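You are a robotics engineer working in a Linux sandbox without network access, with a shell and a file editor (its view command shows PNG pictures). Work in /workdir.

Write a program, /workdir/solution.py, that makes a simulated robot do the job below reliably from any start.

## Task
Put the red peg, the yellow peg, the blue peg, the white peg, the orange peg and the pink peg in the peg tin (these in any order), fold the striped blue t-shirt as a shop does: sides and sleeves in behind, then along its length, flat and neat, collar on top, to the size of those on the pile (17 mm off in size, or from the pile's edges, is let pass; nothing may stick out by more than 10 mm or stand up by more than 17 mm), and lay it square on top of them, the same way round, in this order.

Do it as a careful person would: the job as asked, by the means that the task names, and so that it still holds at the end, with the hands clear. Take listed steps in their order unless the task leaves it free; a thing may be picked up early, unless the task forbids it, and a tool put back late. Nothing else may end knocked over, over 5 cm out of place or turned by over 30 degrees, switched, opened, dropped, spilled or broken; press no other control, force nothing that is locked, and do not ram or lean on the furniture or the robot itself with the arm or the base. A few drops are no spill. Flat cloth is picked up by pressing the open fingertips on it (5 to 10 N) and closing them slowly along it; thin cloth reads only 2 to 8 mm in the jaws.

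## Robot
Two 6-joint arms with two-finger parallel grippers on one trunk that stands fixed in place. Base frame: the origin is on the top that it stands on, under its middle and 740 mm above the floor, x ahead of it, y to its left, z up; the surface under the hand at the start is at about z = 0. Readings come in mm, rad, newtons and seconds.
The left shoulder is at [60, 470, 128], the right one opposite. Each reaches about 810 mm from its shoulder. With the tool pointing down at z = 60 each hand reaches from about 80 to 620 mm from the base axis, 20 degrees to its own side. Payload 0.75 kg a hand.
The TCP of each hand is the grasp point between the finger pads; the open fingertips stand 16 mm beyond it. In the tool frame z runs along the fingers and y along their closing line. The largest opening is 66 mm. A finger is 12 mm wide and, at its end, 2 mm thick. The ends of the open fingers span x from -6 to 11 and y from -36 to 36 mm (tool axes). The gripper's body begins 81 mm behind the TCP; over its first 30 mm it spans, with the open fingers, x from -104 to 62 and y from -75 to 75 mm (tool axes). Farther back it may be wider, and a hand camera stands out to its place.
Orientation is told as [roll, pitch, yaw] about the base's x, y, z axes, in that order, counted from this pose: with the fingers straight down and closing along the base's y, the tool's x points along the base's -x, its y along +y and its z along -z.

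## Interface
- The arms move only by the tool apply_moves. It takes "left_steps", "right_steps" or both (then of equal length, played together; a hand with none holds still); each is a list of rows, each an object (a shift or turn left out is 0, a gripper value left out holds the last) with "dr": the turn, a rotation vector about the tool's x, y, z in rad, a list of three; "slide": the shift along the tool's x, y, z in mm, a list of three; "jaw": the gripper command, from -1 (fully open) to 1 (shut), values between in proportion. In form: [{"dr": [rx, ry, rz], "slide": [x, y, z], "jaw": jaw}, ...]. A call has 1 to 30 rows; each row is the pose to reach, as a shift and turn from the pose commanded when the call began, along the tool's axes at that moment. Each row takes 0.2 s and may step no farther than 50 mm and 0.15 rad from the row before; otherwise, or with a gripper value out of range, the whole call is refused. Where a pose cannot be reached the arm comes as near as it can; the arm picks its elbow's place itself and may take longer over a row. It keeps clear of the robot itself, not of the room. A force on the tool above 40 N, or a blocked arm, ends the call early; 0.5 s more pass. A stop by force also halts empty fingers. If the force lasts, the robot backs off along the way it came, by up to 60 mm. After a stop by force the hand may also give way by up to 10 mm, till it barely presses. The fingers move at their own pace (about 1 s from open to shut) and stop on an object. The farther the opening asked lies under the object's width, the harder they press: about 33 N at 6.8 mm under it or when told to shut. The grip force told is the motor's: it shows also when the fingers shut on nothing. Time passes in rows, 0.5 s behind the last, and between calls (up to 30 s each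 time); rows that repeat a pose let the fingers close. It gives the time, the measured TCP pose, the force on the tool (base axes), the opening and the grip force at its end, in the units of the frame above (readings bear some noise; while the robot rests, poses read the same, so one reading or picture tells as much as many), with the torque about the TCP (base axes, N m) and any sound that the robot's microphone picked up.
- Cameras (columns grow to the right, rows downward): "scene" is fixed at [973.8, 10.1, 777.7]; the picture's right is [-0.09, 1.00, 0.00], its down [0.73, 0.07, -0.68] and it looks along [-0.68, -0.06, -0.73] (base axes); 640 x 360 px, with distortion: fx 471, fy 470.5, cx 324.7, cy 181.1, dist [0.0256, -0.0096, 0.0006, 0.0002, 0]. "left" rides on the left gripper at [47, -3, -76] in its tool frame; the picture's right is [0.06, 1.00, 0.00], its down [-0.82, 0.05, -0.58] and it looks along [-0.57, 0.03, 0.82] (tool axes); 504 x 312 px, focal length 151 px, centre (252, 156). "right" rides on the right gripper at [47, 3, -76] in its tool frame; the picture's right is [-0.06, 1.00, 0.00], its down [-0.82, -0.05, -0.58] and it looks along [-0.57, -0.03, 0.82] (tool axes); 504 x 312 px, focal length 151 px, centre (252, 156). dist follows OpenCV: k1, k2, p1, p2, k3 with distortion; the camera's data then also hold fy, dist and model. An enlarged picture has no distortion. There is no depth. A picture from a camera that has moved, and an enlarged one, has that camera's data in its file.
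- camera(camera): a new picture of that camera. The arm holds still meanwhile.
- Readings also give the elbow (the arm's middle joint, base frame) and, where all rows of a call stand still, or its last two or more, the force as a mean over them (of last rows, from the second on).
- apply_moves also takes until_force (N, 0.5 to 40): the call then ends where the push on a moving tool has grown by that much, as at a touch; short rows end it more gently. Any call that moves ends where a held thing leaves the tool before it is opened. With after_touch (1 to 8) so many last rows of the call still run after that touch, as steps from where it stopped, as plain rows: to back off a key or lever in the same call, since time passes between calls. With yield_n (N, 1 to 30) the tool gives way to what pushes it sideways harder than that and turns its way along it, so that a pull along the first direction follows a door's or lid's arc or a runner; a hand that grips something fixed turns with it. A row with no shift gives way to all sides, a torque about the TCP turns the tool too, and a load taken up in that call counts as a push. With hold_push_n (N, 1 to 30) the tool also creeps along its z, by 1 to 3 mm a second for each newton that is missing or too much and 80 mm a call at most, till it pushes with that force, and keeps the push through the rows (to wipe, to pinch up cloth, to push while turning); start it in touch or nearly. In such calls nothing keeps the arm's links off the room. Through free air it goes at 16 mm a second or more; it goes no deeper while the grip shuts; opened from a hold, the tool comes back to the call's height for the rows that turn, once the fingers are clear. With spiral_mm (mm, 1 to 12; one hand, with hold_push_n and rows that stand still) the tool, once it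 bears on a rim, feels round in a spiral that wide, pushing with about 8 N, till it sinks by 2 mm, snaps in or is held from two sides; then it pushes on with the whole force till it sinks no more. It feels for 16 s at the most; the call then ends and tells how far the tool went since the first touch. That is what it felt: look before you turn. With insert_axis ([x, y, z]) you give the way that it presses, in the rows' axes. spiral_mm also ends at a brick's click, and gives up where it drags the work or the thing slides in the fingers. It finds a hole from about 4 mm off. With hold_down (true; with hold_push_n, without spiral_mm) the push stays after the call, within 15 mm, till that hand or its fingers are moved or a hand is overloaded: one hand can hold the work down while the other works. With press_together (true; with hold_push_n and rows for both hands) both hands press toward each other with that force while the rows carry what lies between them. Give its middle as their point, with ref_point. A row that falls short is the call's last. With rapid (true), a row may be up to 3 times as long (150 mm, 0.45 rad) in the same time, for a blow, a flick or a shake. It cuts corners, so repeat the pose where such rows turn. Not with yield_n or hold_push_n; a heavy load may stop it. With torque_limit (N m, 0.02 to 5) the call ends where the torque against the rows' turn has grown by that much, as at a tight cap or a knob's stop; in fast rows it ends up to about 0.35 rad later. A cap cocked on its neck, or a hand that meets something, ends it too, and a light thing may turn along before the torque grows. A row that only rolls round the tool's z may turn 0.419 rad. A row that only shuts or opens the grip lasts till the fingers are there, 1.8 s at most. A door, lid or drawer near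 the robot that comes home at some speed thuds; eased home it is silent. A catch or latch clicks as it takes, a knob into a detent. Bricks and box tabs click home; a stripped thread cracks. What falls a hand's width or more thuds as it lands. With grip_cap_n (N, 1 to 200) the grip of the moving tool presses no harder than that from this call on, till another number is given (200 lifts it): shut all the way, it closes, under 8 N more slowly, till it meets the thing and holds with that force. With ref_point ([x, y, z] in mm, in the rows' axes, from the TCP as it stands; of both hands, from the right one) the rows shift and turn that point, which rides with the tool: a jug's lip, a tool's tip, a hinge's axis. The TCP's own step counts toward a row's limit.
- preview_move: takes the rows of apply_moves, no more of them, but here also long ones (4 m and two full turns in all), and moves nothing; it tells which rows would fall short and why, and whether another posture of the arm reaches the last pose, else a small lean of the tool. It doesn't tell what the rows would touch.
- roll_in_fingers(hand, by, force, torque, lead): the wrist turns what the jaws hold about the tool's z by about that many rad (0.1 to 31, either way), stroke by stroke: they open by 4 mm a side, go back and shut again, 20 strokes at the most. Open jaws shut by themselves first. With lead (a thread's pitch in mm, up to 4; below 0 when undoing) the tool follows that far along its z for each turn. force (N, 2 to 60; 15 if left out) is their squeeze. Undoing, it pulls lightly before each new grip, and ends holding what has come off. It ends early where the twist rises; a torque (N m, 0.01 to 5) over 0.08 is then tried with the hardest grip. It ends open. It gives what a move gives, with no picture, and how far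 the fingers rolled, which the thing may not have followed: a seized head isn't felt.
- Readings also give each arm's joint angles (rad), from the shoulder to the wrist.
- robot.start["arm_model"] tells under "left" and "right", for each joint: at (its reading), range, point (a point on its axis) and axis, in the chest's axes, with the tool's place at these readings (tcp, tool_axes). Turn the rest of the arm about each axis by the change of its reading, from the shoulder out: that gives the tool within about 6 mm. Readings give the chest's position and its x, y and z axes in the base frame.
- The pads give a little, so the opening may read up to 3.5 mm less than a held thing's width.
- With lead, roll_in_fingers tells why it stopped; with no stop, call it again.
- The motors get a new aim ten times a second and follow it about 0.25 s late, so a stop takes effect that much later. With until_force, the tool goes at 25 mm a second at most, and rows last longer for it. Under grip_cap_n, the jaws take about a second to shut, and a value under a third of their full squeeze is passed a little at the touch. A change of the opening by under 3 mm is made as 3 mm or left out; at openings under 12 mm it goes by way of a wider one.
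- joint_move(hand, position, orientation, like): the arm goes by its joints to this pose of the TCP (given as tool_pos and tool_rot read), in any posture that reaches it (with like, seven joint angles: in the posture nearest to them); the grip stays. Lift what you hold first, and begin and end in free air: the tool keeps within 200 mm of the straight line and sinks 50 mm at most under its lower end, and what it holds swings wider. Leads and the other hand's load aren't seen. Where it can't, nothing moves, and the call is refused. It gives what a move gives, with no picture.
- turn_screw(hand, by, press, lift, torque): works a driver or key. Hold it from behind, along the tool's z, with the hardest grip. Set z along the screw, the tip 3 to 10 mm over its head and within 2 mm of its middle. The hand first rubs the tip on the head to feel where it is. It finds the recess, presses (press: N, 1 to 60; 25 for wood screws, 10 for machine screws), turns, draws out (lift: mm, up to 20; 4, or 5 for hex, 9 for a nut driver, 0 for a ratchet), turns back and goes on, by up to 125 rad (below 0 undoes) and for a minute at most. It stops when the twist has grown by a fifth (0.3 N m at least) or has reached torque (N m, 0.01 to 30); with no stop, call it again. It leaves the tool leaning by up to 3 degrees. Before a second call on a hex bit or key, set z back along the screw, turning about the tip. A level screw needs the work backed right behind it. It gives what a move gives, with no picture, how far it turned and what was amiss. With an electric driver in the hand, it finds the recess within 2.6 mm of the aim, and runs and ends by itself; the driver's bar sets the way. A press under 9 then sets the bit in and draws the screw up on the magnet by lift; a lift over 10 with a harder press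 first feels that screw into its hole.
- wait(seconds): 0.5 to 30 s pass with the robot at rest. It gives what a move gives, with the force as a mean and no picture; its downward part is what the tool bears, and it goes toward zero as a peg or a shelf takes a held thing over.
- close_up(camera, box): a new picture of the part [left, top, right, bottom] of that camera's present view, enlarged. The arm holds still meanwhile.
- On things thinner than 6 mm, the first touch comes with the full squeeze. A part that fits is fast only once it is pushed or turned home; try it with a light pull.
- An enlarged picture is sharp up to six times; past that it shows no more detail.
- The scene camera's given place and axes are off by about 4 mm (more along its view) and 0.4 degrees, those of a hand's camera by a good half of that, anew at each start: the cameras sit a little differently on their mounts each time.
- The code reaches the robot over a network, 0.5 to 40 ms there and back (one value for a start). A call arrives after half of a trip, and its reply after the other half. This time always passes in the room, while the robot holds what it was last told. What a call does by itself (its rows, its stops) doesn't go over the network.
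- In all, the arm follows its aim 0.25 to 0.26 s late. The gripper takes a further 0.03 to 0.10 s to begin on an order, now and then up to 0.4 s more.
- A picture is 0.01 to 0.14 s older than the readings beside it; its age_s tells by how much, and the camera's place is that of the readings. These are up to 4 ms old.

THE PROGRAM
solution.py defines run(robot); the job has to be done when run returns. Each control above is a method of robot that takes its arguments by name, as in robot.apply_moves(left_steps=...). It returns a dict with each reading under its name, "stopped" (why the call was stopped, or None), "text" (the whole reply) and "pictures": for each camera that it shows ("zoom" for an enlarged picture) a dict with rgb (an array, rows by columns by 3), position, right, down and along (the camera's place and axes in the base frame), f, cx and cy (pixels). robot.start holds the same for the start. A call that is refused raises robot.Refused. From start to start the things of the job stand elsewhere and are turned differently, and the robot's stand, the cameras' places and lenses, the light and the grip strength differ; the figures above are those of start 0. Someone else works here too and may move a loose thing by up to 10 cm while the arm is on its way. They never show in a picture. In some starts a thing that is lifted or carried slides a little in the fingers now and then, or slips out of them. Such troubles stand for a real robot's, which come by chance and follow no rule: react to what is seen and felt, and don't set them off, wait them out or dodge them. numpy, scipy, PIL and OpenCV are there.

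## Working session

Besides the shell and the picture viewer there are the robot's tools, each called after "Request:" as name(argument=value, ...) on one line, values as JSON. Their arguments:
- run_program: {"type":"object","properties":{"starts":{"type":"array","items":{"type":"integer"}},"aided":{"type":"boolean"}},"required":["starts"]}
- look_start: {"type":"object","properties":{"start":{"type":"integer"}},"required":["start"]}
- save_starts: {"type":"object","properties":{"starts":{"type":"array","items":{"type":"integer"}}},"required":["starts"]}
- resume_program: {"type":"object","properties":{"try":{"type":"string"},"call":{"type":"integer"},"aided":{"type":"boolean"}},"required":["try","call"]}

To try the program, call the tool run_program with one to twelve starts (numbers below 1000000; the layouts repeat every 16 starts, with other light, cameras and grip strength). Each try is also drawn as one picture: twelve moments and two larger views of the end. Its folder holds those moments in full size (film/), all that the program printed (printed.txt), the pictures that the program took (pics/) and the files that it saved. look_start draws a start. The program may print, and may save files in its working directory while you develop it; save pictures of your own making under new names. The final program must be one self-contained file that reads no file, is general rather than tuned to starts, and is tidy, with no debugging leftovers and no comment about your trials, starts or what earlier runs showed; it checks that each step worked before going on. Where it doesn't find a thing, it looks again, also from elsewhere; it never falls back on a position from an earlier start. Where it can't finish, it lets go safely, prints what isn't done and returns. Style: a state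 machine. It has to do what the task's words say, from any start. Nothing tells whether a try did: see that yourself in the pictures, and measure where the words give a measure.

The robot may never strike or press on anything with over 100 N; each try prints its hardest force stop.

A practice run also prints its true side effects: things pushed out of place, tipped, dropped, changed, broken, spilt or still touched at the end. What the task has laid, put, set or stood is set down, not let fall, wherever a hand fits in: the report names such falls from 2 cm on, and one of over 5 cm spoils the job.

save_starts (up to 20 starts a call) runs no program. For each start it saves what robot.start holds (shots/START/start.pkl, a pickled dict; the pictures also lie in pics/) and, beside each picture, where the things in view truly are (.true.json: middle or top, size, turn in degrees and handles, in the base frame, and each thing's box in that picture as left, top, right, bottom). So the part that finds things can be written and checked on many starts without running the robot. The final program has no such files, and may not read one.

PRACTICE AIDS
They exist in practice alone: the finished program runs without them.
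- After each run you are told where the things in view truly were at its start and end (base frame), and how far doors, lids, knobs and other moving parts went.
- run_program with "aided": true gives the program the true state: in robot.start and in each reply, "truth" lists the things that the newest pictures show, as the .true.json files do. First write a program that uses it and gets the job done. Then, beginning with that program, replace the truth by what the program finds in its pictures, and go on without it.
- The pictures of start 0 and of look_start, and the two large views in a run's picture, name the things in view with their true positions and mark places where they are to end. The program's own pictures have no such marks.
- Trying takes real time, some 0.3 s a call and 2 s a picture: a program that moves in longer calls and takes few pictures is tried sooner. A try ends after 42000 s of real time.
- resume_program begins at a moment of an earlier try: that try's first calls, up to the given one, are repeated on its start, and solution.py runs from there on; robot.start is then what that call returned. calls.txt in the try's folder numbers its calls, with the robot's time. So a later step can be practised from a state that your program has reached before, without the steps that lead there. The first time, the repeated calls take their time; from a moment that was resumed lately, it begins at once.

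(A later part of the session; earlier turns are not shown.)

```bash
cd /workdir/dev && cat parts/30_view.py parts/40_shirt.py parts/45_things.py parts/50_survey.py parts/52_pegs.py
```

```text
# ---------------------------------------------------------------- pictures

class View:
    """A picture, its camera and the part of it that the fingers leave free."""

    def __init__(self, picture, free=None):
        self.picture, self.free = picture, free
        self.rgb = np.ascontiguousarray(picture["rgb"])
        self.position = np.array(picture["position"], float)
        self.axes = np.stack([picture["right"], picture["down"], picture["along"]], 1).astype(float)
        self.focal = np.array([picture["f"], picture.get("fy", picture["f"])], float)
        self.centre = np.array([picture["cx"], picture["cy"]], float) - 0.5
        self.dist = picture.get("dist")

    def placed(self, position, axes):
        view = View(self.picture, self.free)
        view.position, view.axes = position, axes
        return view

    def project(self, points):
        local = (np.asarray(points, float) - self.position) @ self.axes
        depth = np.maximum(local[..., 2], 1e-3)
        x, y = np.clip(local[..., 0] / depth, -3, 3), np.clip(local[..., 1] / depth, -3, 3)
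        if self.dist is not None:
            k1, k2, p1, p2, k3 = self.dist[:5]
            r2 = np.minimum(x * x + y * y, 2.0)
            gain = 1 + r2 * (k1 + r2 * (k2 + r2 * k3))
            x, y = (x * gain + 2 * p1 * x * y + p2 * (r2 + 2 * x * x),
                    y * gain + 2 * p2 * x * y + p1 * (r2 + 2 * y * y))
        pixels = np.stack([x, y], -1) * self.focal + self.centre
        return np.where(local[..., 2:] > 5, pixels, -99.0)

    def sample(self, image, points):
        """An image's values at these points in space, and where they are seen."""
        pixels = self.project(points).astype(np.float32)
        free = np.ones(image.shape[:2], np.float32) if self.free is None else self.free
        warp = lambda source: cv2.remap(source, pixels[..., 0], pixels[..., 1], cv2.INTER_LINEAR)
        return warp(image), warp(free) > 0.99


def past_fingers(opening):
    """The part of a hand's picture that the fingers leave free."""
    free = np.ones((312, 504), np.float32)
    finger = np.array([[206, 116], [207, 145], [160, 312], [0, 312], [0, 147], [70, 140], [130, 139]])
    finger[:, 0] += (np.array([0.7, 0.7, 1.7, 0, 0, 0.7, 0.7]) * (FULL_OPENING - opening)).astype(int)
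    cv2.fillPoly(free, [finger], 0.0)
    cv2.fillPoly(free, [np.c_[504 - finger[:, 0], finger[:, 1]]], 0.0)
    return cv2.erode(free, np.ones((7, 7), np.uint8))


def blue_and_wood(rgb):
    """How far each pixel is blue cloth, and how far wood; white is neither."""
    rgb = rgb.astype(np.float32)
    chroma = (rgb[..., 2] - rgb[..., 0]) / (rgb.sum(2) + 30)
    return np.dstack([np.clip((chroma - 0.02) / 0.14, 0, 1), np.clip((-chroma - 0.05) / 0.05, 0, 1)])


class Sheet:
    """A grid of points on a level plane: rows go along a frame's u, columns along its v."""

    def __init__(self, frame, u_range, v_range, step, z):
        self.frame, self.step, self.corner = frame, step, np.array([u_range[0], v_range[0]], float)
        self.u, self.v = np.meshgrid(np.arange(*u_range, step), np.arange(*v_range, step), indexing="ij")
        self.points = frame.origin + self.u[..., None] * frame.u + self.v[..., None] * frame.v + z * UP

    def draw(self, outline):
        """The share of each cell that a polygon, given in the frame, covers."""
        fine = np.zeros((4 * self.u.shape[0], 4 * self.u.shape[1]), np.uint8)
        cells = ((np.asarray(outline, float) - self.corner) / self.step * 4 + 1.5)[:, ::-1]
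        cv2.fillPoly(fine, [np.round(cells * 16).astype(np.int32)], 255, shift=4)
        return cv2.resize(fine, self.u.shape[::-1], interpolation=cv2.INTER_AREA).astype(np.float32) / 255


def register(view, sheet, pattern, usable):
    """The camera pose from which a picture fits a pattern on the table, and how sure that is."""
    image, start = blue_and_wood(view.rgb), view
    for blur in (24, 24, 18, 18, 12, 12, 12, 6, 6, 6, 3, 3, 3, 2, 2, 2):
        seen, known = view.sample(image, sheet.points)
        rays = sheet.points - view.position
        distance = np.linalg.norm(rays, axis=2)
        steepness = -rays[..., 2] / distance
        known = (known & usable & (steepness > 0.3)).astype(np.float32)
        smooth = lambda a: cv2.GaussianBlur(a, (0, 0), blur / sheet.step)
        cover = smooth(known)[..., None] + 1e-6
        a, b = smooth(seen * known[..., None]) / cover, smooth(pattern * known[..., None]) / cover
        du, dv = np.gradient((a + b) / (2 * sheet.step), axis=(0, 1))
        used = (known > 0) & (cover[..., 0] > 0.7) & ((du ** 2 + dv ** 2).sum(2) > 1e-6)
        if used.sum() < 300:
            return None
        ray = rays[used]
        slope = du[used][..., None] * sheet.frame.u + dv[used][..., None] * sheet.frame.v
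        slope[..., 2] = -np.einsum("nck,nk->nc", slope, ray) / ray[:, 2:]
        jacobian = np.concatenate([slope, np.cross(ray[:, None], slope)], 2).reshape(-1, 6)
        misfit = (a - b)[used]
        weight = (steepness[used] * 250 / np.maximum(distance[used], 200))[:, None] ** 2
        weight = (weight / (1 + (misfit / 0.25) ** 2)).ravel()
        information = jacobian.T @ (jacobian * weight[:, None])
        prior = np.diag([15.0 ** -2] * 3 + [0.08 ** -2] * 3) * 0.04 * (blur / sheet.step) ** 2
        moved = np.r_[view.position - start.position, turn_between(start.axes, view.axes)]
        change = np.linalg.solve(information + prior, jacobian.T @ (misfit.ravel() * weight) - prior @ moved)
        view = view.placed(view.position + change[:3], turn(change[3:]) @ view.axes)
    return view, information, float(np.sqrt(np.mean(misfit ** 2)))


# ---------------------------------------------------------------- the open shirt

# The shirt's frame: the origin is in the middle of the hem, u runs from the collar to the hem.
HALF_OUTLINE = np.array([[0, 166.5], [-260, 167.5], [-261.5, 170], [-249, 204], [-337, 259], [-341, 259.5],
                         [-346, 255], [-403, 157], [-436, 71], [-441, 64], [-450, 54.5], [-441, 39],
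                         [-436.5, 20], [-435, 0]])
OUTLINE = np.vstack([HALF_OUTLINE, HALF_OUTLINE[-2::-1] * [1, -1]])
STRIPES, STRIPE_WIDTH, STRIPE_REACH = -141.5 - 28.1 * np.arange(7), 14.7, 131.5
CLOTH_TOP = 2.5


def shirt_pattern(frame, step=2.0):
    """A sheet round the open shirt, what blue_and_wood gives on it, and the part worth comparing."""
    sheet = Sheet(frame, (-490, 40), (-300, 300), step, CLOTH_TOP)
    cloth = sheet.draw(OUTLINE)
    half = np.array([[-1, -1], [-1, 1], [1, 1], [1, -1]]) * [STRIPE_WIDTH / 2, STRIPE_REACH]
    white = sum(sheet.draw(half + [u, 0]) for u in STRIPES)
    near = cv2.dilate(cloth, np.ones((int(50 / step),) * 2, np.uint8)) > 0.5
    return sheet, np.dstack([cloth - white, 1 - cloth]), near


def find_open_shirt(view):
    """The frame of the open shirt in a picture and how well it fits (0 to 1), by trying all turns."""
    table = Sheet(Frame((0, 0), 0), (-200, 1000), (-700, 1000), 5.0, CLOTH_TOP)
    image, known = view.sample(blue_and_wood(view.rgb), table.points)
    image = (image[..., 0] - image[..., 1]) * known

    def match(yaw):
        sheet = Sheet(Frame((0, 0), 0), (-360, 360), (-360, 360), table.step, 0)
        spin = turn(np.radians(yaw) * UP)[:2, :2].T
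        cloth = sheet.draw((OUTLINE + [225, 0]) @ spin)
        half = np.array([[-1, -1], [-1, 1], [1, 1], [1, -1]]) * [STRIPE_WIDTH / 2, STRIPE_REACH]
        white = sum(sheet.draw((half + [u + 225, 0]) @ spin) for u in STRIPES)
        rim = cv2.dilate(cloth, np.ones((13, 13), np.uint8)) - cloth
        mask = cloth - 1.5 * white - rim
        _, score, _, (column, row) = cv2.minMaxLoc(cv2.matchTemplate(image, mask, cv2.TM_CCORR))
        middle = table.corner - sheet.corner + table.step * np.array([row, column])
        return score / (cloth - white + rim).sum(), yaw, tuple(middle)

    yaw = max(match(yaw) for yaw in np.arange(-180.0, 180.0, 6.0))[1]
    score, yaw, middle = max(match(yaw + d) for d in np.arange(-4.0, 4.1, 1.0))
    return Frame(middle, yaw).moved(225), score


def frame_seen_from(frame, view, fitted):
    """Where a frame lies if a camera stands as in view, given that it fits the frame from fitted."""
    points = []
    for point in (frame.point(-225 + u, v, CLOTH_TOP) for u in (-150, 150) for v in (-120, 120)):
        ray = view.axes @ fitted.axes.T @ (point - fitted.position)
        points.append(view.position + ray * (CLOTH_TOP - view.position[2]) / ray[2])
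    along = points[2] + points[3] - points[0] - points[1]
    across = points[1] + points[3] - points[0] - points[2]
    return Frame(np.mean(points, 0), bearing(along + np.cross(across, UP))).moved(225)


def locate_open_shirt(view):
    """The frame of the open shirt, or None if the picture does not show it so."""
    frame, score = find_open_shirt(view)
    fit = register(view, *shirt_pattern(frame)) if score > 0.35 else None
    return frame_seen_from(frame, view, fit[0]) if fit is not None and fit[2] < 0.3 else None


Sighting = namedtuple("Sighting", "side read told fitted information")


def calibrate(rig, sightings, shirt):
    """Fits both arms' errors and the shirt's place to the sightings; gives the shirt and the misfits."""
    spread = np.r_[np.tile(np.r_[np.radians([1.2, 0.6, 0.9, 3.0, 1.6, 1.6]), [2.5] * 3,
                                 [2.0] * 3, np.radians([0.3] * 3)], 2), 7.0, 7.0, np.radians(0.6)]
    floor = np.diag([0.7 ** 2] * 3 + [np.radians(0.12) ** 2] * 3)
    middle, x = shirt.point(-225, 0), np.zeros(len(spread))
    for _ in range(5):
        normal, gradient, misfits = np.diag(spread ** -2), -x / spread ** 2, []
        spin = turn(x[32] * UP)
        for s in sightings:
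            arm, block = rig.arms[s.side], 15 * list(rig.arms).index(s.side)
            position = middle + spin @ (s.fitted.position - middle) + at(x[30:], 0)
            expected = arm.camera(s.read, s.told)
            error = np.r_[position - expected.position, turn_between(expected.axes, spin @ s.fitted.axes)]
            jacobian = np.zeros((6, len(x)))
            jacobian[:, block:block + 6] = arm.jacobian(s.read, s.told.position)
            jacobian[:3, block + 6:block + 9] = np.eye(3)
            jacobian[:3, block + 9:block + 12] = jacobian[3:, block + 12:block + 15] = s.read.R
            jacobian[:2, 30:32] = -np.eye(2)
            jacobian[:, 32] = -np.r_[np.cross(UP, position - middle), UP]
            weight = np.linalg.inv(floor + 4.0 * np.linalg.inv(s.information))
            misfits.append(float(error @ weight @ error))
            weight /= 1 + misfits[-1] / 60
            normal += jacobian.T @ weight @ jacobian
            gradient += jacobian.T @ weight @ error
        x += np.linalg.solve(normal, gradient)
        for arm, values in zip(rig.arms.values(), (x[:15].copy(), x[15:30].copy())):
            arm.offsets, arm.shift, arm.mount = values[:6], values[6:9], values[9:]
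    return Frame(middle[:2] + x[30:32], shirt.yaw + np.degrees(x[32])).moved(225), misfits


# ---------------------------------------------------------------- pegs, tin and pile

def tints(view):
    """Each pixel's lightness, redness and blueness, as logs of ratios to those of the table."""
    logs = np.log(view.rgb.astype(np.float32) + 8)
    image = np.dstack([logs.max(2), logs[..., 0] - logs[..., 1], logs[..., 2] - logs[..., 1]])
    light, red, blue = np.moveaxis(image, 2, 0)
    wood = (light > 4.7) & (red > -0.02) & (red < 0.4) & (blue < -0.15) & (blue > -0.7)
    if wood.sum() < 200:
        raise Trouble("a picture shows none of the table")
    return image - np.median(image[wood], 0)


COLOURS = {
    "red": lambda light, red, blue: (red > 0.42) & (blue > -0.12) & (blue < 0.42),
    "yellow": lambda light, red, blue: (blue < -0.2 - 2.2 * red) & (blue < -0.1) & (abs(red + 0.03) < 0.16) & (light > -1.2),
    "blue": lambda light, red, blue: (blue > 0.5) & (red < -0.23) & (light > -1.3),
    "white": lambda light, red, blue: (blue > 0.17) & (blue < 0.45) & (red < -0.06) & (light > -0.7),
    "orange": lambda light, red, blue: (red > 0.19) & (blue < np.minimum(-0.02, 0.45 - 1.5 * red)) & (light > -1.0),
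    "pink": lambda light, red, blue: (red > 0.02) & (blue > 0.25 + 0.3 * red) & (light > -1.0),
    "green": lambda light, red, blue: (red < -0.23) & (blue < 0.12) & (light > -2.0),
    "cream": lambda light, red, blue: (blue > 0.13) & (blue < 0.45) & (red < -0.04) & (light > -0.55),
    "cloth": lambda light, red, blue: (blue > 0.3) & (red < -0.12) & (light > -1.6),
    "wood": lambda light, red, blue: (abs(blue + 2.2 * red) < 0.22) & (blue > -0.3) & (blue < 0.15) & (light > -0.9),
    "dark": lambda light, red, blue: light < -1.1,
}
PEGS = ("red", "yellow", "blue", "white", "orange", "pink")


def prism(quarter, heights):
    return np.array([[su * u, sv * v, z] for u, v in quarter for su in (-1, 1) for sv in (-1, 1) for z in heights], float)


# A peg's and the tin's u runs along their length; the pile's from the collar to the fold.
PEG = prism([(40, 8)], (1, 16))
TIN = prism([(85, 55), (82, 62), (75, 65)], (1, 50))
PILE = np.array([[u, side * v, 33.0] for side in (-1, 1)
                 for u, v in ((-110, 50), (-94, 86), (-86, 91), (0, 90), (95, 86), (107, 80), (110, 68))])
PILE_LENGTH, PILE_WIDTH, PILE_TOP = 229.0, 189.0, 42.0


class Plan:
    """What a view shows on a sheet, sorted by colour."""

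    def __init__(self, view, sheet):
        image, known = view.sample(tints(view), sheet.points)
        self.view, self.sheet, self.known = view, sheet, known
        self.tints = np.moveaxis(image, 2, 0)

    def where(self, colour):
        return COLOURS[colour](*self.tints) & self.known

    def disc(self, width):
        return cv2.getStructuringElement(cv2.MORPH_ELLIPSE, (int(width / self.sheet.step) | 1,) * 2)

    def grown(self, mask, by):
        return cv2.dilate(mask.astype(np.uint8), self.disc(2 * by + 1)) > 0

    def blobs(self, mask, least, most, bridge, speck):
        """The mask's patches with an area in these bounds, gaps bridged and specks dropped."""
        mask = cv2.morphologyEx(mask.astype(np.uint8), cv2.MORPH_CLOSE, self.disc(bridge))
        _, labels, stats, _ = cv2.connectedComponentsWithStats(cv2.morphologyEx(mask, cv2.MORPH_OPEN, self.disc(speck)))
        areas = stats[:, cv2.CC_STAT_AREA] * self.sheet.step ** 2
        return [labels == i for i in np.flatnonzero((areas > least) & (areas < most)) if i > 0]

    def fit(self, blob, solid, yaws, hidden):
        """The misfit and the frame of the solid whose silhouette bounds a blob best."""
        eye, level = self.view.position, self.sheet.points[0, 0, 2]
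        rim = blob & self.grown(~blob, self.sheet.step)
        points = self.sheet.points[rim]
        ways = np.array([heading(angle) for angle in range(0, 360, 10)])
        seen = ~self.grown(hidden, 3.0)[rim][np.argmax(points @ ways.T, 0)]
        if seen.sum() < 14:
            return np.inf, None
        ways = ways[seen]
        reach = (points @ ways.T).max(0) + self.sheet.step / 2

        def misfits(x):
            rays = at(x, 0) + solid @ turn(np.radians(x[2]) * UP).T - eye
            return ((eye + rays * (level - eye[2]) / rays[:, 2:]) @ ways.T).max(0) - reach

        best = min((least_squares(misfits, [*points.mean(0)[:2], yaw], loss="cauchy", f_scale=3.0, max_nfev=25)
                    for yaw in yaws), key=lambda result: result.cost)
        return float(np.mean(np.abs(best.fun))), Frame(best.x, best.x[2])


def around(point, reach, step, z):
    return Sheet(Frame(point, 0), (-reach, reach), (-reach, reach), step, z)


def facing_like(frame, yaw):
    """The frame, turned by half a turn if that brings it nearer to a bearing."""
    return frame and Frame(frame.origin, yaw + wrap(frame.yaw - yaw, 180.0))


def find_peg(plan, colour, shirt, ruled_out=()):
    """The frame of the peg of this colour on the table, or None."""
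    cloth = plan.grown(plan.sheet.draw(plan.sheet.frame.local([shirt.point(*p) for p in OUTLINE])) > 0, 6.0)
    tin = plan.grown(sum(plan.blobs(plan.where("green"), 300, np.inf, 3.0, 5.0), np.zeros(cloth.shape)), 10.0)
    hidden = ~plan.known | (cloth & (colour in ("blue", "white"))) | (tin & (colour == "yellow"))
    own, wood = plan.where(colour) & ~hidden, plan.where("wood")
    shaded = plan.grown(own, 7.0) & ~(wood | cloth | tin | hidden)
    found = [(7.0, None)]
    for blob in plan.blobs(own | shaded, 450, 5000, 9.0, 5.0):
        ring = plan.grown(blob, 22.0) & ~plan.grown(blob, 6.0) & plan.known & ~(cloth | tin)
        share = own[blob].mean()
        if share > 0.2 and (ring.sum() == 0 or wood[ring].mean() > 0.58):
            misfit, peg = plan.fit(blob, PEG, (0, 45, 90, 135), hidden)
            if peg is not None and all(np.linalg.norm(peg.origin - place) > 12 for place in ruled_out):
                found.append((misfit + 3.0 * (1 - share), peg))
    return min(found, key=lambda fit: fit[0])[1]


def find_tin(plan):
    green = plan.where("green")
    hidden = plan.grown(~plan.known, 6.0) | (plan.where("dark") & ~plan.grown(green, 1.0))
    blobs = plan.blobs(green, 1500, 70000, 9.0, 9.0)
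    if not blobs:
        return None
    largest = max(blobs, key=np.sum)
    whole = sum(blob for blob in blobs if (plan.grown(blob, 40.0) & largest).any()) > 0
    misfit, tin = plan.fit(whole, TIN, (0, 45, 90, 135), hidden)
    return tin if misfit < 6.0 else None


def find_pile(plan, yaw):
    """The frame of the pile with its cream shirt on top, turned about as given, or None."""
    hidden = ~plan.known | plan.where("dark")
    fits = [plan.fit(blob, PILE, (yaw - 40, yaw, yaw + 40), hidden)
            for blob in plan.blobs(plan.where("cream"), 15000, 50000, 7.0, 19.0)]
    return facing_like(min(fits + [(5.0, None)], key=lambda fit: fit[0])[1], yaw)


def find_loaded_pile(plan, yaw):
    """The same with the striped shirt on top, whose stripes tell how it is turned."""
    stripes = plan.where("cream")
    du, dv = np.gradient(cv2.GaussianBlur(stripes.astype(np.float32), (0, 0), 2.0))
    for blob in plan.blobs(plan.where("cloth") | stripes, 25000, 70000, 9.0, 19.0):
        across = np.angle(np.sum((du + 1j * dv)[~plan.grown(~blob, 15.0)] ** 2), True) / 2
        frame = facing_like(plan.sheet.frame.moved(yaw=across), yaw)
        spots = frame.local(plan.sheet.points[blob])
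        if (np.abs(np.ptp(spots, axis=0) - (PILE_LENGTH, PILE_WIDTH)) < 60).all():
            return frame.moved(*(spots.min(0) + spots.max(0)) / 2)
    return None


# ---------------------------------------------------------------- finding the bearings

PARKED = {"left": Pose(np.array([300.0, 560.0, 230.0]), attitude(0)),
          "right": Pose(np.array([300.0, -500.0, 230.0]), attitude(0))}
LENS = np.array([47.0, 0.0, -92.0])      # a hand's camera, from its fingertips


def viewpoint(arm, target, height, yaw, lean=0.0):
    """The pose that shows a target in the free part of the hand's picture, from this far above it."""
    R = attitude(yaw, lean)
    for _ in range(8):
        gaze = R @ [-0.16, 0.0, 1.0]
        pose = Pose(target + gaze * height / gaze[2] - R @ LENS, R)
        R = blend(pose, arm.within_reach(pose), 0.5).R
    return pose


def sight_shirt(rig, side, shirt):
    """Takes pictures of the open shirt from several poses of one hand and registers them."""
    arm, pattern, sightings = rig.arms[side], shirt_pattern(shirt), []
    near = 40.0 if side == "left" else -80.0
    for u, v, z, spin, lean in ((-240, near, 200, 0, 0), (-290, near, 150, 75, 0), (-180, near, 130, 30, 25),
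                                (-160, near, 170, -40, 0), (-250, near, 130, -90, 0), (-300, near, 110, -30, 20)):
        target = shirt.point(u, v)
        toward = bearing(target - arm.shoulder)
        for angle in np.arange(lean, 50.0, 3.0):
            R = attitude(toward + spin, angle, toward)
            gaze = R @ [-0.2, 0.0, 1.0]
            pose = Pose(target + gaze * z / gaze[2], R)
            if arm.stretch(pose) < MOST_STRETCH - 10:
                break
        try:
            rig.jump(side, pose)
        except rig.robot.Refused:
            continue
        told = rig.picture(side)
        fit = register(told, *pattern)
        if fit is not None and fit[2] < 0.3:
            sightings.append(Sighting(side, rig.read(side), told, fit[0], fit[1]))
    return sightings


# ---------------------------------------------------------------- handling pegs

PEG_HEIGHT, TIN_FLOOR, CARRY_HEIGHT = 17.0, 4.0, 85.0
PEG_WIDTHS = (7.0, 24.0)        # what the jaws read on a peg
# Places in the tin (u, v, layer): four pegs across its floor, two crosswise on top of them.
SLOTS = ((-42, 0, 0), (42, 0, 0), (-14, 0, 0), (14, 0, 0), (0, -20, 1), (0, 20, 1))

Grasp = namedtuple("Grasp", "pose yaw lean")


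def outward(arm, frame, turned=0.0):
    """The frame, turned by an angle and pointing away from the arm's shoulder."""
    return facing_like(frame.moved(yaw=turned), bearing(frame.origin - arm.shoulder))


def tip_height(lean, roll=0.0):
    return 4.0 + 10.0 * np.sin(np.radians(abs(lean))) + 18.0 * np.sin(np.radians(abs(roll)))


def plan_grasp(arm, peg):
    """The most upright grasp within reach that closes across the peg's middle."""
    options = sorted(((spin / 11) ** 2 + (lean / 24) ** 2 + (roll / 5) ** 2, spin, lean, roll)
                     for spin in np.arange(-40.0, 41.0, 4.0) for lean in np.arange(-30.0, 46.0, 3.0)
                     for roll in np.arange(-12.0, 13.0, 2.0))
    for _, spin, lean, roll in options:
        yaw = outward(arm, peg).yaw + spin
        pose = Pose(peg.point(0, 0, tip_height(lean, roll)),
                    attitude(yaw, np.hypot(lean, roll), yaw + bearing((lean, roll))))
        if arm.stretch(pose) <= MOST_STRETCH:
            return Grasp(pose, yaw, lean)
    raise Trouble("a peg lies out of reach")


def over(grasp, by):
    way = UP - grasp.pose.R[:, 2]
    return Pose(grasp.pose.p + by * way / np.linalg.norm(way), grasp.pose.R)


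def come_down(rig, side, pose, clearance, **options):
    """Lowers a hand onto a pose, correcting on the way for how far it trails its command."""
    rig.go({side: [raised(pose, clearance)] * 3}, pace=22)
    error = raised(pose, clearance).p - rig.pose(side).p
    rig.arms[side].trim[:3] += 0.5 * np.clip(error, -8, 8)
    rig.go({side: [pose] * 2}, pace=10, **options)


def holds_peg(rig, side):
    return PEG_WIDTHS[0] < rig.width(side) < PEG_WIDTHS[1]


def held_offset(rig, side, view, grasp, colour):
    """How far the held peg's middle lies beyond the fingertips, judged by its near end."""
    hand = rig.pose(side)
    level = Pose(tip_height(grasp.lean) * UP, attitude(0, grasp.lean))
    back = level.R @ hand.R.T
    as_if_laid = view.placed(level.p + back @ (view.position - hand.p), back @ view.axes)
    plan = Plan(as_if_laid, Sheet(Frame((0, 0), 0), (-70, 0), (-14, 14), 1.0, 4.0))
    rows = np.flatnonzero(plan.where(colour).sum(1) >= 3)
    return float(plan.sheet.u[rows[0], 0]) + 40.0 if len(rows) > 8 else 0.0


def set_down_pose(arm, tin, slot, grasp, offset):
    u, v, layer = slot
    way = outward(arm, Frame(tin.point(u, v), tin.yaw), 0.0 if layer else 90.0)
    lean = np.clip(grasp.lean, -36.0, 36.0)
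    height = TIN_FLOOR + layer * PEG_HEIGHT + tip_height(lean) + 1.5
    return Pose(way.point(-offset, 0, height), attitude(way.yaw, lean))
```

```bash
cd /workdir/dev && cat parts/55_pile.py parts/60_strip.py parts/65_fold.py parts/80_job.py
```

```text
# ---------------------------------------------------------------- sliding the pile

# Only the left hand reaches the pile and it takes two to lay the shirt on it, so the pile is pushed
# nearer and then back. Ahead of the two fingertips it runs like a cart. Points are complex numbers here.
Stroke = namedtuple("Stroke", "way length curvature")
TIGHTEST_CURVE, GYRATION, RUN_UP, PUSH_HEIGHT = 1 / 280, 100.0, 33.0, 10.5
MOST_LEAN, SAFE_LEAN = 48.0, 32.0
PILE_CORNERS = np.array([complex(u * PILE_LENGTH, v * PILE_WIDTH) / 2 for u in (-1, 1) for v in (-1, 1)])


def flat(point):
    return complex(point[0], point[1])


def course(centre, facing, stroke, count):
    """The pile's centres and facings along a stroke; the fingertips' places and headings, with a run-up."""
    run = np.linspace(0, stroke.length, count)
    bend, way = run * stroke.curvature, np.exp(1j * np.radians(stroke.way))
    centres = centre + facing * way * run * np.sinc(bend / (2 * np.pi)) * np.exp(0.5j * bend)
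    facings = facing * np.exp(1j * bend)
    behind = (PILE_WIDTH if stroke.way % 180 else PILE_LENGTH) / 2 - 1.0
    tips = centres - facings * way * (behind + 1j * GYRATION ** 2 * stroke.curvature)
    return centres, facings, np.r_[tips[0] - RUN_UP * facing * way, tips], np.r_[facing, facings] * way


def wrist_spans(tips, aheads, lean):
    """How far the left wrist is from its shoulder's axis, and from its shoulder, while it pushes."""
    shoulder = SHOULDERS["left"]
    out = np.abs(tips - HAND * np.sin(np.radians(lean)) * aheads - flat(shoulder))
    return out, np.hypot(out, PUSH_HEIGHT + HAND * np.cos(np.radians(lean)) - shoulder[2])


def plan_strokes(pile, goal, slack, kerb, loaded):
    """The strokes that bring the pile to a goal, give or take a slack (x, y, yaw), left of y = kerb."""
    base = flat(SHOULDERS["left"])

    def faults(x, ways):
        centre, facing, found = flat(pile.origin), flat(pile.u), []
        for way, length, curve in zip(ways, x[::2], x[1::2]):
            centres, facings, tips, aheads = course(centre, facing, Stroke(way, length, curve * TIGHTEST_CURVE), 5)
            out, span = wrist_spans(tips, aheads, 0.0 if way == 180 and not loaded else SAFE_LEAN)
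            corners = (centres[1:, None] + facings[1:, None] * PILE_CORNERS).ravel()
            excess = np.r_[span - MOST_STRETCH + 4, 185 - out, 190 - np.abs(tips - 100 * aheads - base),
                           125 - np.abs(corners - base), kerb - corners.imag]
            found += [np.maximum(excess, 0) / 4, [0.7 * curve, length / 400]]
            centre, facing = centres[-1], facings[-1]
        miss = centre - flat(goal.origin)
        return np.concatenate(found + [np.array([miss.real, miss.imag, np.angle(facing / flat(goal.u), True)]) / slack])

    side = 90 if goal.origin[1] > pile.origin[1] else -90
    plans = [(np.sum(faults([], ()) ** 2), [])]
    for along in (0, 180):
        for ways in ((side,), (along,), (side, side), (side, along), (along, side), (side, along, side),
                     (along, side, along), (along, side, side), (side, side, along)):
            fit = least_squares(faults, [100.0, 0.0] * len(ways), x_scale=[100.0, 1.0] * len(ways), args=(ways,),
                                bounds=([10.0, -1.0] * len(ways), [450.0, 1.0] * len(ways)), max_nfev=30)
            plans.append((2 * fit.cost + 1.5 * len(ways), [Stroke(way, length, curve * TIGHTEST_CURVE)
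                                                           for way, length, curve in zip(ways, fit.x[::2], fit.x[1::2])]))
    return min(plans, key=lambda plan: plan[0])[1]


def push_pile(rig, pile, stroke):
    """Pushes the lowest shirt of the pile through a stroke; gives where the pile should then be."""
    centres, facings, tips, aheads = course(flat(pile.origin), flat(pile.u), stroke, int(stroke.length / 16) + 2)
    lean = next((lean for lean in np.arange(MOST_LEAN, 0, -2.0)
                 if wrist_spans(tips, aheads, lean)[1].max() < MOST_STRETCH), 0.0)
    for spin, lean in ((0.0, lean), (180.0, min(lean, SAFE_LEAN))):
        height = 7.0 + (PUSH_HEIGHT - 7.0) * lean / MOST_LEAN
        poses = [Pose(np.array([tip.real, tip.imag, height]), attitude(way + spin, lean, way))
                 for tip, way in zip(tips, np.angle(aheads, True))]
        if max(rig.arms["left"].wrist(pose)[1] for pose in poses) < MOST_ROLL:
            break
    clear = Pose(poses[-1].p - 0.7 * RUN_UP * heading(np.angle(aheads[-1], True)) + 4 * UP, poses[-1].R)
    rig.travel("left", raised(poses[0], 130))
    rig.go({"left": [Step(raised(poses[0], 40), FULL_OPENING), raised(poses[0], 3), blend(*poses[:2], 0.5)]
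            + poses[1:] + [poses[-1]] * 2 + [clear, raised(clear, 130)]}, pace=30)
    return Frame((centres[-1].real, centres[-1].imag), np.angle(facings[-1], True))


# ---------------------------------------------------------------- the folded shirt

def overhead(views, sheet, classify):
    """What the views show on a sheet, each point from the camera most nearly above it."""
    best, steepest = None, np.zeros(sheet.u.shape)
    for view in views:
        seen, known = view.sample(classify(view.rgb), sheet.points)
        rays = view.position - sheet.points
        steepness = known * rays[..., 2] / np.linalg.norm(rays, axis=2)
        best = seen if best is None else np.where((steepness > steepest)[..., None], seen, best)
        steepest = np.maximum(steepness, steepest)
    return best, steepest > 0


def largest_blob(mask):
    count, labels, stats, _ = cv2.connectedComponentsWithStats(mask.astype(np.uint8))
    if count < 2:
        raise Trouble("the shirt is not where it was laid")
    contours, _ = cv2.findContours((labels == 1 + np.argmax(stats[1:, 4])).astype(np.uint8),
                                   cv2.RETR_EXTERNAL, cv2.CHAIN_APPROX_NONE)
    return cv2.fillPoly(np.zeros(mask.shape, np.uint8), contours, 1) > 0


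def extents(blob, values):
    """The least and the greatest value in each row of a blob."""
    return np.where(blob, values, np.inf).min(1), np.where(blob, values, -np.inf).max(1)


Strip = namedtuple("Strip", "frame length width")


def measure_strip(views, frame):
    """The shirt with its sides folded in: its frame and its size."""
    for _ in range(2):
        sheet = Sheet(frame, (-490, 35), (-160, 160), 1.0, 9.0)
        seen, known = overhead(views, sheet, blue_and_wood)
        blob = largest_blob(known & (seen[..., 1] < 0.5))
        u = sheet.u[:, 0]
        right, left = extents(blob, sheet.v)
        rows = (u > -385) & (u < -40) & blob.any(1)
        if rows.sum() < 200:
            raise Trouble("the shirt does not lie at full length")
        slope, middle = np.polyfit(u[rows], (left[rows] + right[rows]) / 2, 1)
        if abs(slope) > 0.3 or abs(middle - 218 * slope) > 70:
            raise Trouble("the shirt is not where it was laid")
        neck, hem = (np.median(ends[np.abs(sheet.v[0] - middle - slope * end) < 25])
                     for ends, end in zip(extents(blob.T, sheet.u.T), (-435, 0)))
        if not np.isfinite(hem - neck):
            raise Trouble("the shirt does not lie straight")
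        shift = (neck + 435 + hem) / 2
        frame = frame.moved(shift, middle + slope * shift, np.degrees(np.arctan(slope)))
    rows = (u > -385) & (u < -8)
    return Strip(frame, hem - neck, float(np.median((left - right)[rows])))


def measure_packet(view, pile):
    """How far the folded shirt reaches beyond the pile's edges: at the collar, the fold, the right and the left."""
    plan = Plan(view, Sheet(pile, (-170, 170), (-150, 150), 1.0, 56.0))
    blue = plan.where("cloth") & ~plan.where("cream")
    last_stripe = plan.grown(blue, STRIPE_WIDTH + 4) & plan.where("cream") & (plan.sheet.u > 60)
    blob = largest_blob(sum(plan.blobs(blue | last_stripe, 2000, np.inf, 25.0, 7.0), np.zeros(blue.shape)))
    u, v = plan.sheet.u[blob], plan.sheet.v[blob]
    return np.array([-u.min(), u.max(), -v.min(), v.max()]) - np.repeat([PILE_LENGTH, PILE_WIDTH], 2) / 2


# ---------------------------------------------------------------- folding

SIDE_GRIPS = {"right": -403.0, "left": -22.0}       # where along the shirt each hand lifts its right fold
STRIP_WIDTHS = {"right": 177.0, "left": 181.0}
MIDDLE_GRIP, EDGE_MARGIN = -218.0, 30.0

# How the hands hold the strip by its middle: their place along it and their height, how much farther apart
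# each is than at the pinch, the right and the left hand's inward lean, and how far the fingers trail backward.
Hold = namedtuple("Hold", "u z spread right left trail")
PINCHED = Hold(MIDDLE_GRIP, 6, 0, 24, 20, 0)
LIFTING = (Hold(MIDDLE_GRIP, 20, 2, 24, 20, 0), Hold(MIDDLE_GRIP - 15, 130, 3, 40, 31, 8),
           Hold(MIDDLE_GRIP - 30, 240, 3, 56, 42, 16))
LAYING = (Hold(-148, 272, 3, 56, 42, 22), Hold(-148, 217, 3, 56, 42, 22), Hold(-82, 212, 3, 56, 42, 22),
          Hold(-5, 142, 4, 56, 42, 18), Hold(62, 80, 8, 45, 32, 8), Hold(87, 66, 9, 34, 22, 0))
LEAVING = (Hold(108, 69, 9, 34, 22, 0), Hold(100, 150, 32, 34, 22, 0))
CLOTH_WIDTHS = (1.2, 12.0)      # what the jaws read on cloth
PINCH_PRESS = 7.0
TRUNK_CLEARANCE = 105.0


def pinch_pose(arm, point, yaw):
    """The most upright pose within reach that pinches across this bearing."""
    options = sorted(((spin / 12) ** 2 + (lean / 35) ** 2, spin, lean)
                     for spin in np.arange(-45.0, 46.0, 3.0) for lean in np.arange(-50.0, 51.0, 2.0))
    for _, spin, lean in options:
        pose = Pose(point, attitude(yaw + spin, lean))
        if arm.stretch(pose) <= MOST_STRETCH and (pose.p - HAND * pose.R[:, 2])[0] > TRUNK_CLEARANCE:
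            return pose
    raise Trouble(f"the shirt is out of the {arm.side} hand's reach")


def pinch(rig, poses, opening):
    """Presses the open fingertips on the cloth and closes them along it."""
    rig.go({side: [Step(raised(pose, 70), opening)] for side, pose in poses.items()}, pace=45)
    rig.go({side: [raised(pose, 12)] * 2 for side, pose in poses.items()}, pace=20)
    for side, pose in poses.items():
        rig.arms[side].trim[:2] += 0.8 * (pose.p - rig.pose(side).p)[:2]
    rig.play({side: [Step(raised(pose, 5))] + [Step(pose, None, PINCH_PRESS * share) for share in (0, 0.5, 1, 1)]
              for side, pose in poses.items()})
    rig.play({side: [Step(pose, opening * (0.8 - 0.2 * i), PINCH_PRESS + i % 2 - 0.5) for i in range(5)]
              + [Step(pose, None, PINCH_PRESS / 2)] for side, pose in poses.items()})


def holds_cloth(rig):
    return all(CLOTH_WIDTHS[0] < rig.width(side) < CLOTH_WIDTHS[1] for side in rig.arms)


def let_go(rig, sides, opening, rise=80.0):
    rig.play({side: [Step(rig.goal(side), opening)] for side in sides})
    rig.go({side: [raised(rig.goal(side), rise)] for side in sides})


def lay_strip(rig, poses, place):
    """Lifts the shirt by its right fold and lays it down in a Z: left side, then the front over both sides."""
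    attitudes, tension = {"right": attitude(place.yaw), "left": attitude(place.yaw, 44)}, {"right": -2.0, "left": 2.0}

    def route(side, way):
        width = STRIP_WIDTHS[side]
        short, fold = 180.0 - width, 17.0 - width / 2
        points = {"up": [(-95 - short, 280), (-115 - short, 362 - short / 2)] + [(-115 - short, 362 - short / 2)] * 2,
                  "over": [(v - short, z - short / 2) for v, z in ((-105, 338), (-60, 320), (-20, 285))]
                  + [(fold + width + 9, width + 4)],
                  "back": [(fold + 72, 75), (fold + 18, 22), (fold, 12)]}[way]
        return [Pose(place.point(SIDE_GRIPS[side] + tension[side], v, z), attitudes[side]) for v, z in points]

    rig.go({side: [raised(pose, 10), Pose(pose.p + tension[side] * place.u + 10 * place.v + 107 * UP, pose.R)]
            for side, pose in poses.items()})
    for way, pace in (("up", 30), ("over", 22), ("back", 22)):
        rig.go({side: route(side, way) for side in poses}, pace=pace)


def middle_poses(frame, grip, hold):
    """The hands either side of a frame's middle line, closing along it."""
    trail, reach = turn(np.radians(hold.trail) * frame.v), grip + hold.spread
    return {"right": Pose(frame.point(hold.u, -reach, hold.z), trail @ attitude(frame.yaw + 84, hold.right)),
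            "left": Pose(frame.point(hold.u, reach, hold.z), trail @ attitude(frame.yaw - 90, hold.left))}


def follow(rig, waypoints, pace):
    rig.go({side: [poses[side] for poses in waypoints] for side in rig.arms}, pace=pace)


def lay_on_pile(rig, strip, grip, pile):
    """Lifts the strip by its middle, so that it hangs in half, and draws it over the pile's edge onto its top."""
    lifting = [middle_poses(strip, grip, hold) for hold in LIFTING]
    laying, leaving = ([middle_poses(pile.moved(v=-1.0), grip, hold) for hold in holds] for holds in (LAYING, LEAVING))
    follow(rig, lifting + laying[:1], 30)
    follow(rig, laying[1:], 20)
    rig.play({side: [Step(rig.goal(side), 50.0)] for side in rig.arms})
    follow(rig, leaving, 14)


# ---------------------------------------------------------------- the job

TABLE = Frame((0.0, 0.0), 0.0)
PEG_AREA = ((90.0, 760.0), (-510.0, 160.0))
PEG_LOOKOUTS = ((470, -330), (450, -150), (260, -230), (400, 0), (250, -60))
SHIRT_LOOKOUTS = ((380, 200), (380, 0), (380, 400))
PILE_LOOKOUTS = ((400, 570), (440, 440), (320, 660), (300, 300))
TOLERANCE = 17.0


class Job:
    """Each state does one step, checks it and gives the next state."""

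    def __init__(self, robot):
        self.rig = Rig(robot)
        self.right, self.left = self.rig.arms["right"], self.rig.arms["left"]
        self.shirt = self.tin = self.strip = self.pile = self.home = None
        self.colour, self.grasp, self.loaded = None, None, False
        self.lying, self.stowed, self.ruled_out = {}, set(), []
        self.put_back = {}      # where the hands set down what they hold if a step fails
        self.to_do = ["put the pegs in the tin", "fold the shirt's sides in", "lay the folded shirt square on the pile"]

    def run(self):
        # After a trouble: how often the state may fail, where to take it up again, and where to go on without it.
        remedies = {
            self.find_shirt: (3, self.find_shirt, None),
            self.check_tin: (3, self.check_tin, None),
            self.find_pegs: (2, self.check_tin, self.fold_sides),
            self.pick_peg: (10, self.find_pegs, self.fold_sides),
            self.stow_peg: (8, self.check_tin, self.fold_sides),
            self.fold_sides: (3, self.fold_sides, None),
            self.check_strip: (2, self.check_strip, self.return_pile),
            self.fetch_pile: (3, self.fetch_pile, self.return_pile),
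            self.fold_onto_pile: (3, self.check_strip, self.return_pile),
            self.check_packet: (2, self.check_packet, self.return_pile),
            self.return_pile: (3, self.return_pile, None)}
        state, failures = self.find_shirt, Counter()
        while state is not None:
            try:
                state = state()
            except (Trouble, self.rig.robot.Refused) as trouble:
                print(f"{state.__name__}: {trouble}")
                self.make_safe()
                failures[state] += 1
                allowed, again, without = remedies[state]
                state = again if failures[state] < allowed else without
        self.make_safe()
        print("Not done: " + "; ".join(self.to_do) if self.to_do else "Done.")

    def make_safe(self):
        """Sets down what the hands hold, opens them and lifts them clear."""
        rig, held, self.put_back = self.rig, self.put_back, {}
        moves = [lambda: rig.go({side: [at_height(rig.goal(side), max(rig.goal(side).p[2], CARRY_HEIGHT)),
                                        at_height(pose, CARRY_HEIGHT), raised(pose, 4)] for side, pose in held.items()}),
                 lambda: rig.play({side: [Step(rig.goal(side), 42.0)] for side in held})] if held else []
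        moves.append(lambda: rig.go({side: [at_height(rig.goal(side), max(rig.goal(side).p[2], 150.0))] for side in rig.arms}))
        for move in moves:
            try:
                move()
            except (Trouble, rig.robot.Refused) as trouble:
                print(f"make_safe: {trouble}")

    def done(self, task):
        self.to_do = [other for other in self.to_do if not other.startswith(task)]

    def park(self, *sides):
        for side in sides:
            self.rig.travel(side, PARKED[side])

    def look_down(self, side, target, height, yaw):
        self.rig.travel(side, viewpoint(self.rig.arms[side], target, height, yaw))
        return self.rig.look(side)

    # ------------------------------------------------------------ bearings

    def shirt_views(self):
        yield self.rig.picture("scene")
        for target in SHIRT_LOOKOUTS:
            yield self.look_down("left", at(target, 0), 400, -90)

    def find_shirt(self):
        """Finds the open shirt, and uses its print to learn the errors of both arms."""
        self.park("left", "right")
        shirt = next(filter(None, map(locate_open_shirt, self.shirt_views())), None)
        if shirt is None:
            raise Trouble("the open shirt was not found")
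        sightings = []
        for side in self.rig.arms:
            sightings += sight_shirt(self.rig, side, shirt)
            self.park(side)
        self.shirt, misfits = calibrate(self.rig, sightings, shirt)
        good = Counter(sighting.side for sighting, misfit in zip(sightings, misfits) if misfit < 30)
        if min(good[side] for side in self.rig.arms) < 3:
            raise Trouble("the hands' pictures of the shirt do not agree")
        return self.find_pegs

    # ------------------------------------------------------------ pegs

    def peg_views(self):
        """Pictures of the right hand's part of the table, each taken only when it is asked for."""
        self.park("right")
        whole = self.rig.picture("scene")
        corners = whole.project([[x, y, 0] for x in PEG_AREA[0] for y in (-460.0, 30.0)])
        box = np.r_[np.maximum(corners.min(0), 0), np.minimum(corners.max(0), whole.rgb.shape[1::-1])]
        if (box[2:] - box[:2] > 40).all():
            yield self.rig.picture("scene", box)
        yield whole
        for target in PEG_LOOKOUTS:
            yield self.look_down("right", at(target, 0), 330, 80)

    def in_tin(self, peg):
        return self.tin is not None and (np.abs(self.tin.local(peg.origin)) < (90, 70)).all()

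    def tin_in(self, view):
        return facing_like(find_tin(Plan(view, Sheet(TABLE, *PEG_AREA, 2.0, 30.0))), self.tin.yaw if self.tin else 0.0)

    def check_tin(self):
        """Looks into the tin: where it stands and which pegs are in it."""
        guess = self.tin or next(filter(None, map(self.tin_in, self.peg_views())), None)
        view = guess and self.look_down("right", guess.point(0, 0, 20), 260, outward(self.right, guess, 90).yaw)
        self.tin = view and self.tin_in(view)
        if self.tin is None:
            raise Trouble("the tin was not found")
        plan = Plan(view, Sheet(self.tin, (-76, 76), (-56, 56), 1.0, 22.0))
        self.stowed = {colour for colour in PEGS if plan.blobs(plan.where(colour), 70, np.inf, 5.0, 3.0)}
        if len(self.stowed) < len(PEGS):
            return self.pick_peg if self.lying else self.find_pegs
        self.done("put the pegs")
        return self.fold_sides

    def find_pegs(self):
        self.lying, missing = {}, set(PEGS) - self.stowed
        for view in self.peg_views():
            self.tin = self.tin or self.tin_in(view)
            plan = Plan(view, Sheet(TABLE, *PEG_AREA, 1.5, 9.0))
            for colour in missing - set(self.lying):
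                peg = find_peg(plan, colour, self.shirt, self.ruled_out)
                if peg is not None and not self.in_tin(peg):
                    self.lying[colour] = peg
            if len(self.lying) == len(missing):
                break
        if not self.lying:
            raise Trouble("seen neither in the tin nor on the table: " + ", ".join(sorted(missing)))
        return self.pick_peg if self.stowed else self.check_tin

    def pick_peg(self):
        rig = self.rig
        self.colour = min(self.lying, key=lambda colour: np.linalg.norm(self.lying[colour].origin - self.right.shoulder))
        peg = self.lying.pop(self.colour)
        for _ in range(4):
            guess, hover = peg, over(plan_grasp(self.right, peg), 80)
            rig.travel("right", raised(hover, 40))
            rig.go({"right": [Step(hover, 42.0), hover]})
            peg = find_peg(Plan(rig.look("right"), around(guess.origin, 160, 1.0, 9.0)), self.colour, self.shirt)
            if peg is None or self.in_tin(peg):
                self.ruled_out.append(guess.origin)
                raise Trouble(f"the {self.colour} peg is not where it was seen")
            if np.linalg.norm(peg.origin - guess.origin) < 30 and abs(wrap(peg.yaw - guess.yaw, 180)) < 20:
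                break
        self.grasp = plan_grasp(self.right, peg)
        come_down(rig, "right", self.grasp.pose, 28)
        rig.play({"right": [Step(self.grasp.pose, 0.0)]})
        rig.go({"right": [raised(self.grasp.pose, 12), at_height(self.grasp.pose, CARRY_HEIGHT)]}, pace=25)
        if not holds_peg(rig, "right"):
            raise Trouble(f"the {self.colour} peg was not caught")
        self.put_back = {"right": self.grasp.pose}
        return self.stow_peg

    def sight_tin(self):
        """Looks at the tin from just over it, and from higher up if it has gone from there."""
        for height in (125.0, 200.0, 125.0, 260.0, 125.0):
            way = outward(self.right, self.tin, 90)
            self.rig.go({"right": [Pose(way.point(-8, 0, height), attitude(way.yaw))] * 3}, pace=40)
            view = self.rig.look("right")
            tin = self.tin_in(view)
            if tin is not None:
                self.tin = tin
                if np.linalg.norm(tin.origin - way.origin) < 35 and height < 150:
                    return view
        raise Trouble("the tin is not where it was seen")

    def stow_peg(self):
        rig = self.rig
        offset = held_offset(rig, "right", self.sight_tin(), self.grasp, self.colour)
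        pose = set_down_pose(self.right, self.tin, SLOTS[len(self.stowed)], self.grasp, offset)
        rig.go({"right": [at_height(pose, CARRY_HEIGHT)]})
        come_down(rig, "right", pose, 65 - pose.p[2], until_force=16.0)
        if not holds_peg(rig, "right"):
            raise Trouble(f"the {self.colour} peg was lost on the way")
        if rig.pose("right").p[2] > pose.p[2] + 24:
            raise Trouble(f"the {self.colour} peg met something on its way into the tin")
        self.put_back = {}
        let_go(rig, ["right"], 28.0, 120 - pose.p[2])
        self.stowed.add(self.colour)
        return self.pick_peg if self.lying else self.check_tin

    # ------------------------------------------------------------ the shirt

    def fold_sides(self):
        rig = self.rig
        self.park("right")
        views = (self.look_down("left", self.shirt.point(u, 0), 330, self.shirt.yaw - 90) for u in (-225, -300, -150))
        shirt = next(filter(None, map(locate_open_shirt, views)), None)
        if shirt is None:
            raise Trouble("the shirt does not lie open")
        if np.linalg.norm(shirt.origin - self.shirt.origin) > 10 or abs(wrap(shirt.yaw - self.shirt.yaw)) > 2:
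            self.shirt = shirt
        poses = {side: pinch_pose(rig.arms[side], self.shirt.point(u, 6 - STRIP_WIDTHS[side] / 2, 3), self.shirt.yaw)
                 for side, u in SIDE_GRIPS.items()}
        for side, pose in poses.items():
            rig.travel(side, raised(pose, 120))
        self.put_back = poses
        pinch(rig, poses, 40.0)
        if not holds_cloth(rig):
            raise Trouble("a hand did not catch the cloth")
        tin_edge = max(self.tin.point(*corner)[1] for corner in TIN)
        place = Frame((545.0, max(40.0, tin_edge + 110)), -1.0)
        lay_strip(rig, poses, place)
        self.put_back = {}
        let_go(rig, poses, 40.0)
        self.strip = Strip(place, 0.0, 0.0)
        return self.check_strip

    def check_strip(self):
        rig, place = self.rig, self.strip.frame
        rig.go({side: [viewpoint(rig.arms[side], place.point(-220, 30 * sign, 9), 290, -90 * sign, 18)] * 2
                for side, sign in (("left", 1), ("right", -1))}, pace=45)
        strip = measure_strip([rig.look(side) for side in rig.arms], place)
        if abs(strip.width - 180) > 30 or abs(strip.length - 425) > 35 or abs(wrap(strip.frame.yaw - place.yaw)) > 20:
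            raise Trouble(f"the shirt lies askew or is {strip.length:.0f} by {strip.width:.0f} mm with its sides in")
        self.strip = strip
        self.done("fold the shirt's sides")
        return self.fetch_pile

    def sight_pile(self):
        """Looks for the pile where it should be, then round about."""
        find, level = (find_loaded_pile, 54.0) if self.loaded else (find_pile, 33.0)
        for target in ([self.pile.origin] if self.pile else []) + list(PILE_LOOKOUTS):
            yaw = self.pile.yaw if self.pile else self.shirt.yaw
            for _ in range(2):
                view = self.look_down("left", at(target, 40), 390, yaw - 90)
                pile = find(Plan(view, around(target, 300, 2.0, level)), yaw)
                if pile is None:
                    break
                self.pile = pile
                if np.linalg.norm(pile.origin - at(target, 0)) < 45 and abs(pile.yaw - yaw) < 20:
                    return
                target, yaw = pile.origin, pile.yaw
        raise Trouble("the pile was not found")

    def slide_pile(self, goal, slack, kerb):
        """Pushes the pile to a goal, with a look after each stroke."""
        for _ in range(5):
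            strokes = plan_strokes(self.pile, goal, slack, kerb, self.loaded)
            if not strokes:
                break
            self.pile = push_pile(self.rig, self.pile, strokes[0])
            self.sight_pile()
        if np.linalg.norm(self.pile.origin - goal.origin) > 35 or abs(wrap(self.pile.yaw - goal.yaw)) > 16:
            raise Trouble("the pile did not come to its place")

    def fetch_pile(self):
        self.sight_pile()
        if self.home is None:
            self.home = self.pile
            self.to_do.append("put the pile back in its place")
        edge = self.strip.frame.point(MIDDLE_GRIP, self.strip.width / 2)[1]
        self.slide_pile(Frame((280.0, edge + 105), 0.0), (12, 12, 5), edge - 2)
        return self.fold_onto_pile

    def fold_onto_pile(self):
        rig, grip = self.rig, self.strip.width / 2 - EDGE_MARGIN
        poses = middle_poses(self.strip.frame, grip, PINCHED)
        rig.travel("left", raised(poses["left"], 150))
        self.put_back = poses
        pinch(rig, poses, 50.0)
        if not holds_cloth(rig):
            raise Trouble("a hand did not catch the cloth")
        lay_on_pile(rig, self.strip.frame, grip, self.pile)
        self.put_back, self.loaded = {}, True
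        return self.check_packet

    def check_packet(self):
        self.park("right")
        over_edges = measure_packet(self.look_down("left", self.pile.point(0, 0, 60), 370, self.pile.yaw - 90), self.pile)
        if max(np.abs(over_edges).max(), np.abs(over_edges.reshape(2, 2).sum(1)).max()) > TOLERANCE:
            raise Trouble(f"the shirt reaches {np.round(over_edges).tolist()} mm beyond the pile's edges")
        self.done("lay the folded shirt")
        return self.return_pile

    def return_pile(self):
        if self.home is not None:
            self.park("right")
            self.sight_pile()
            self.slide_pile(self.home, (8, 8, 4), -np.inf)
            self.done("put the pile back")
        return None


def run(robot):
    Job(robot).run()
```

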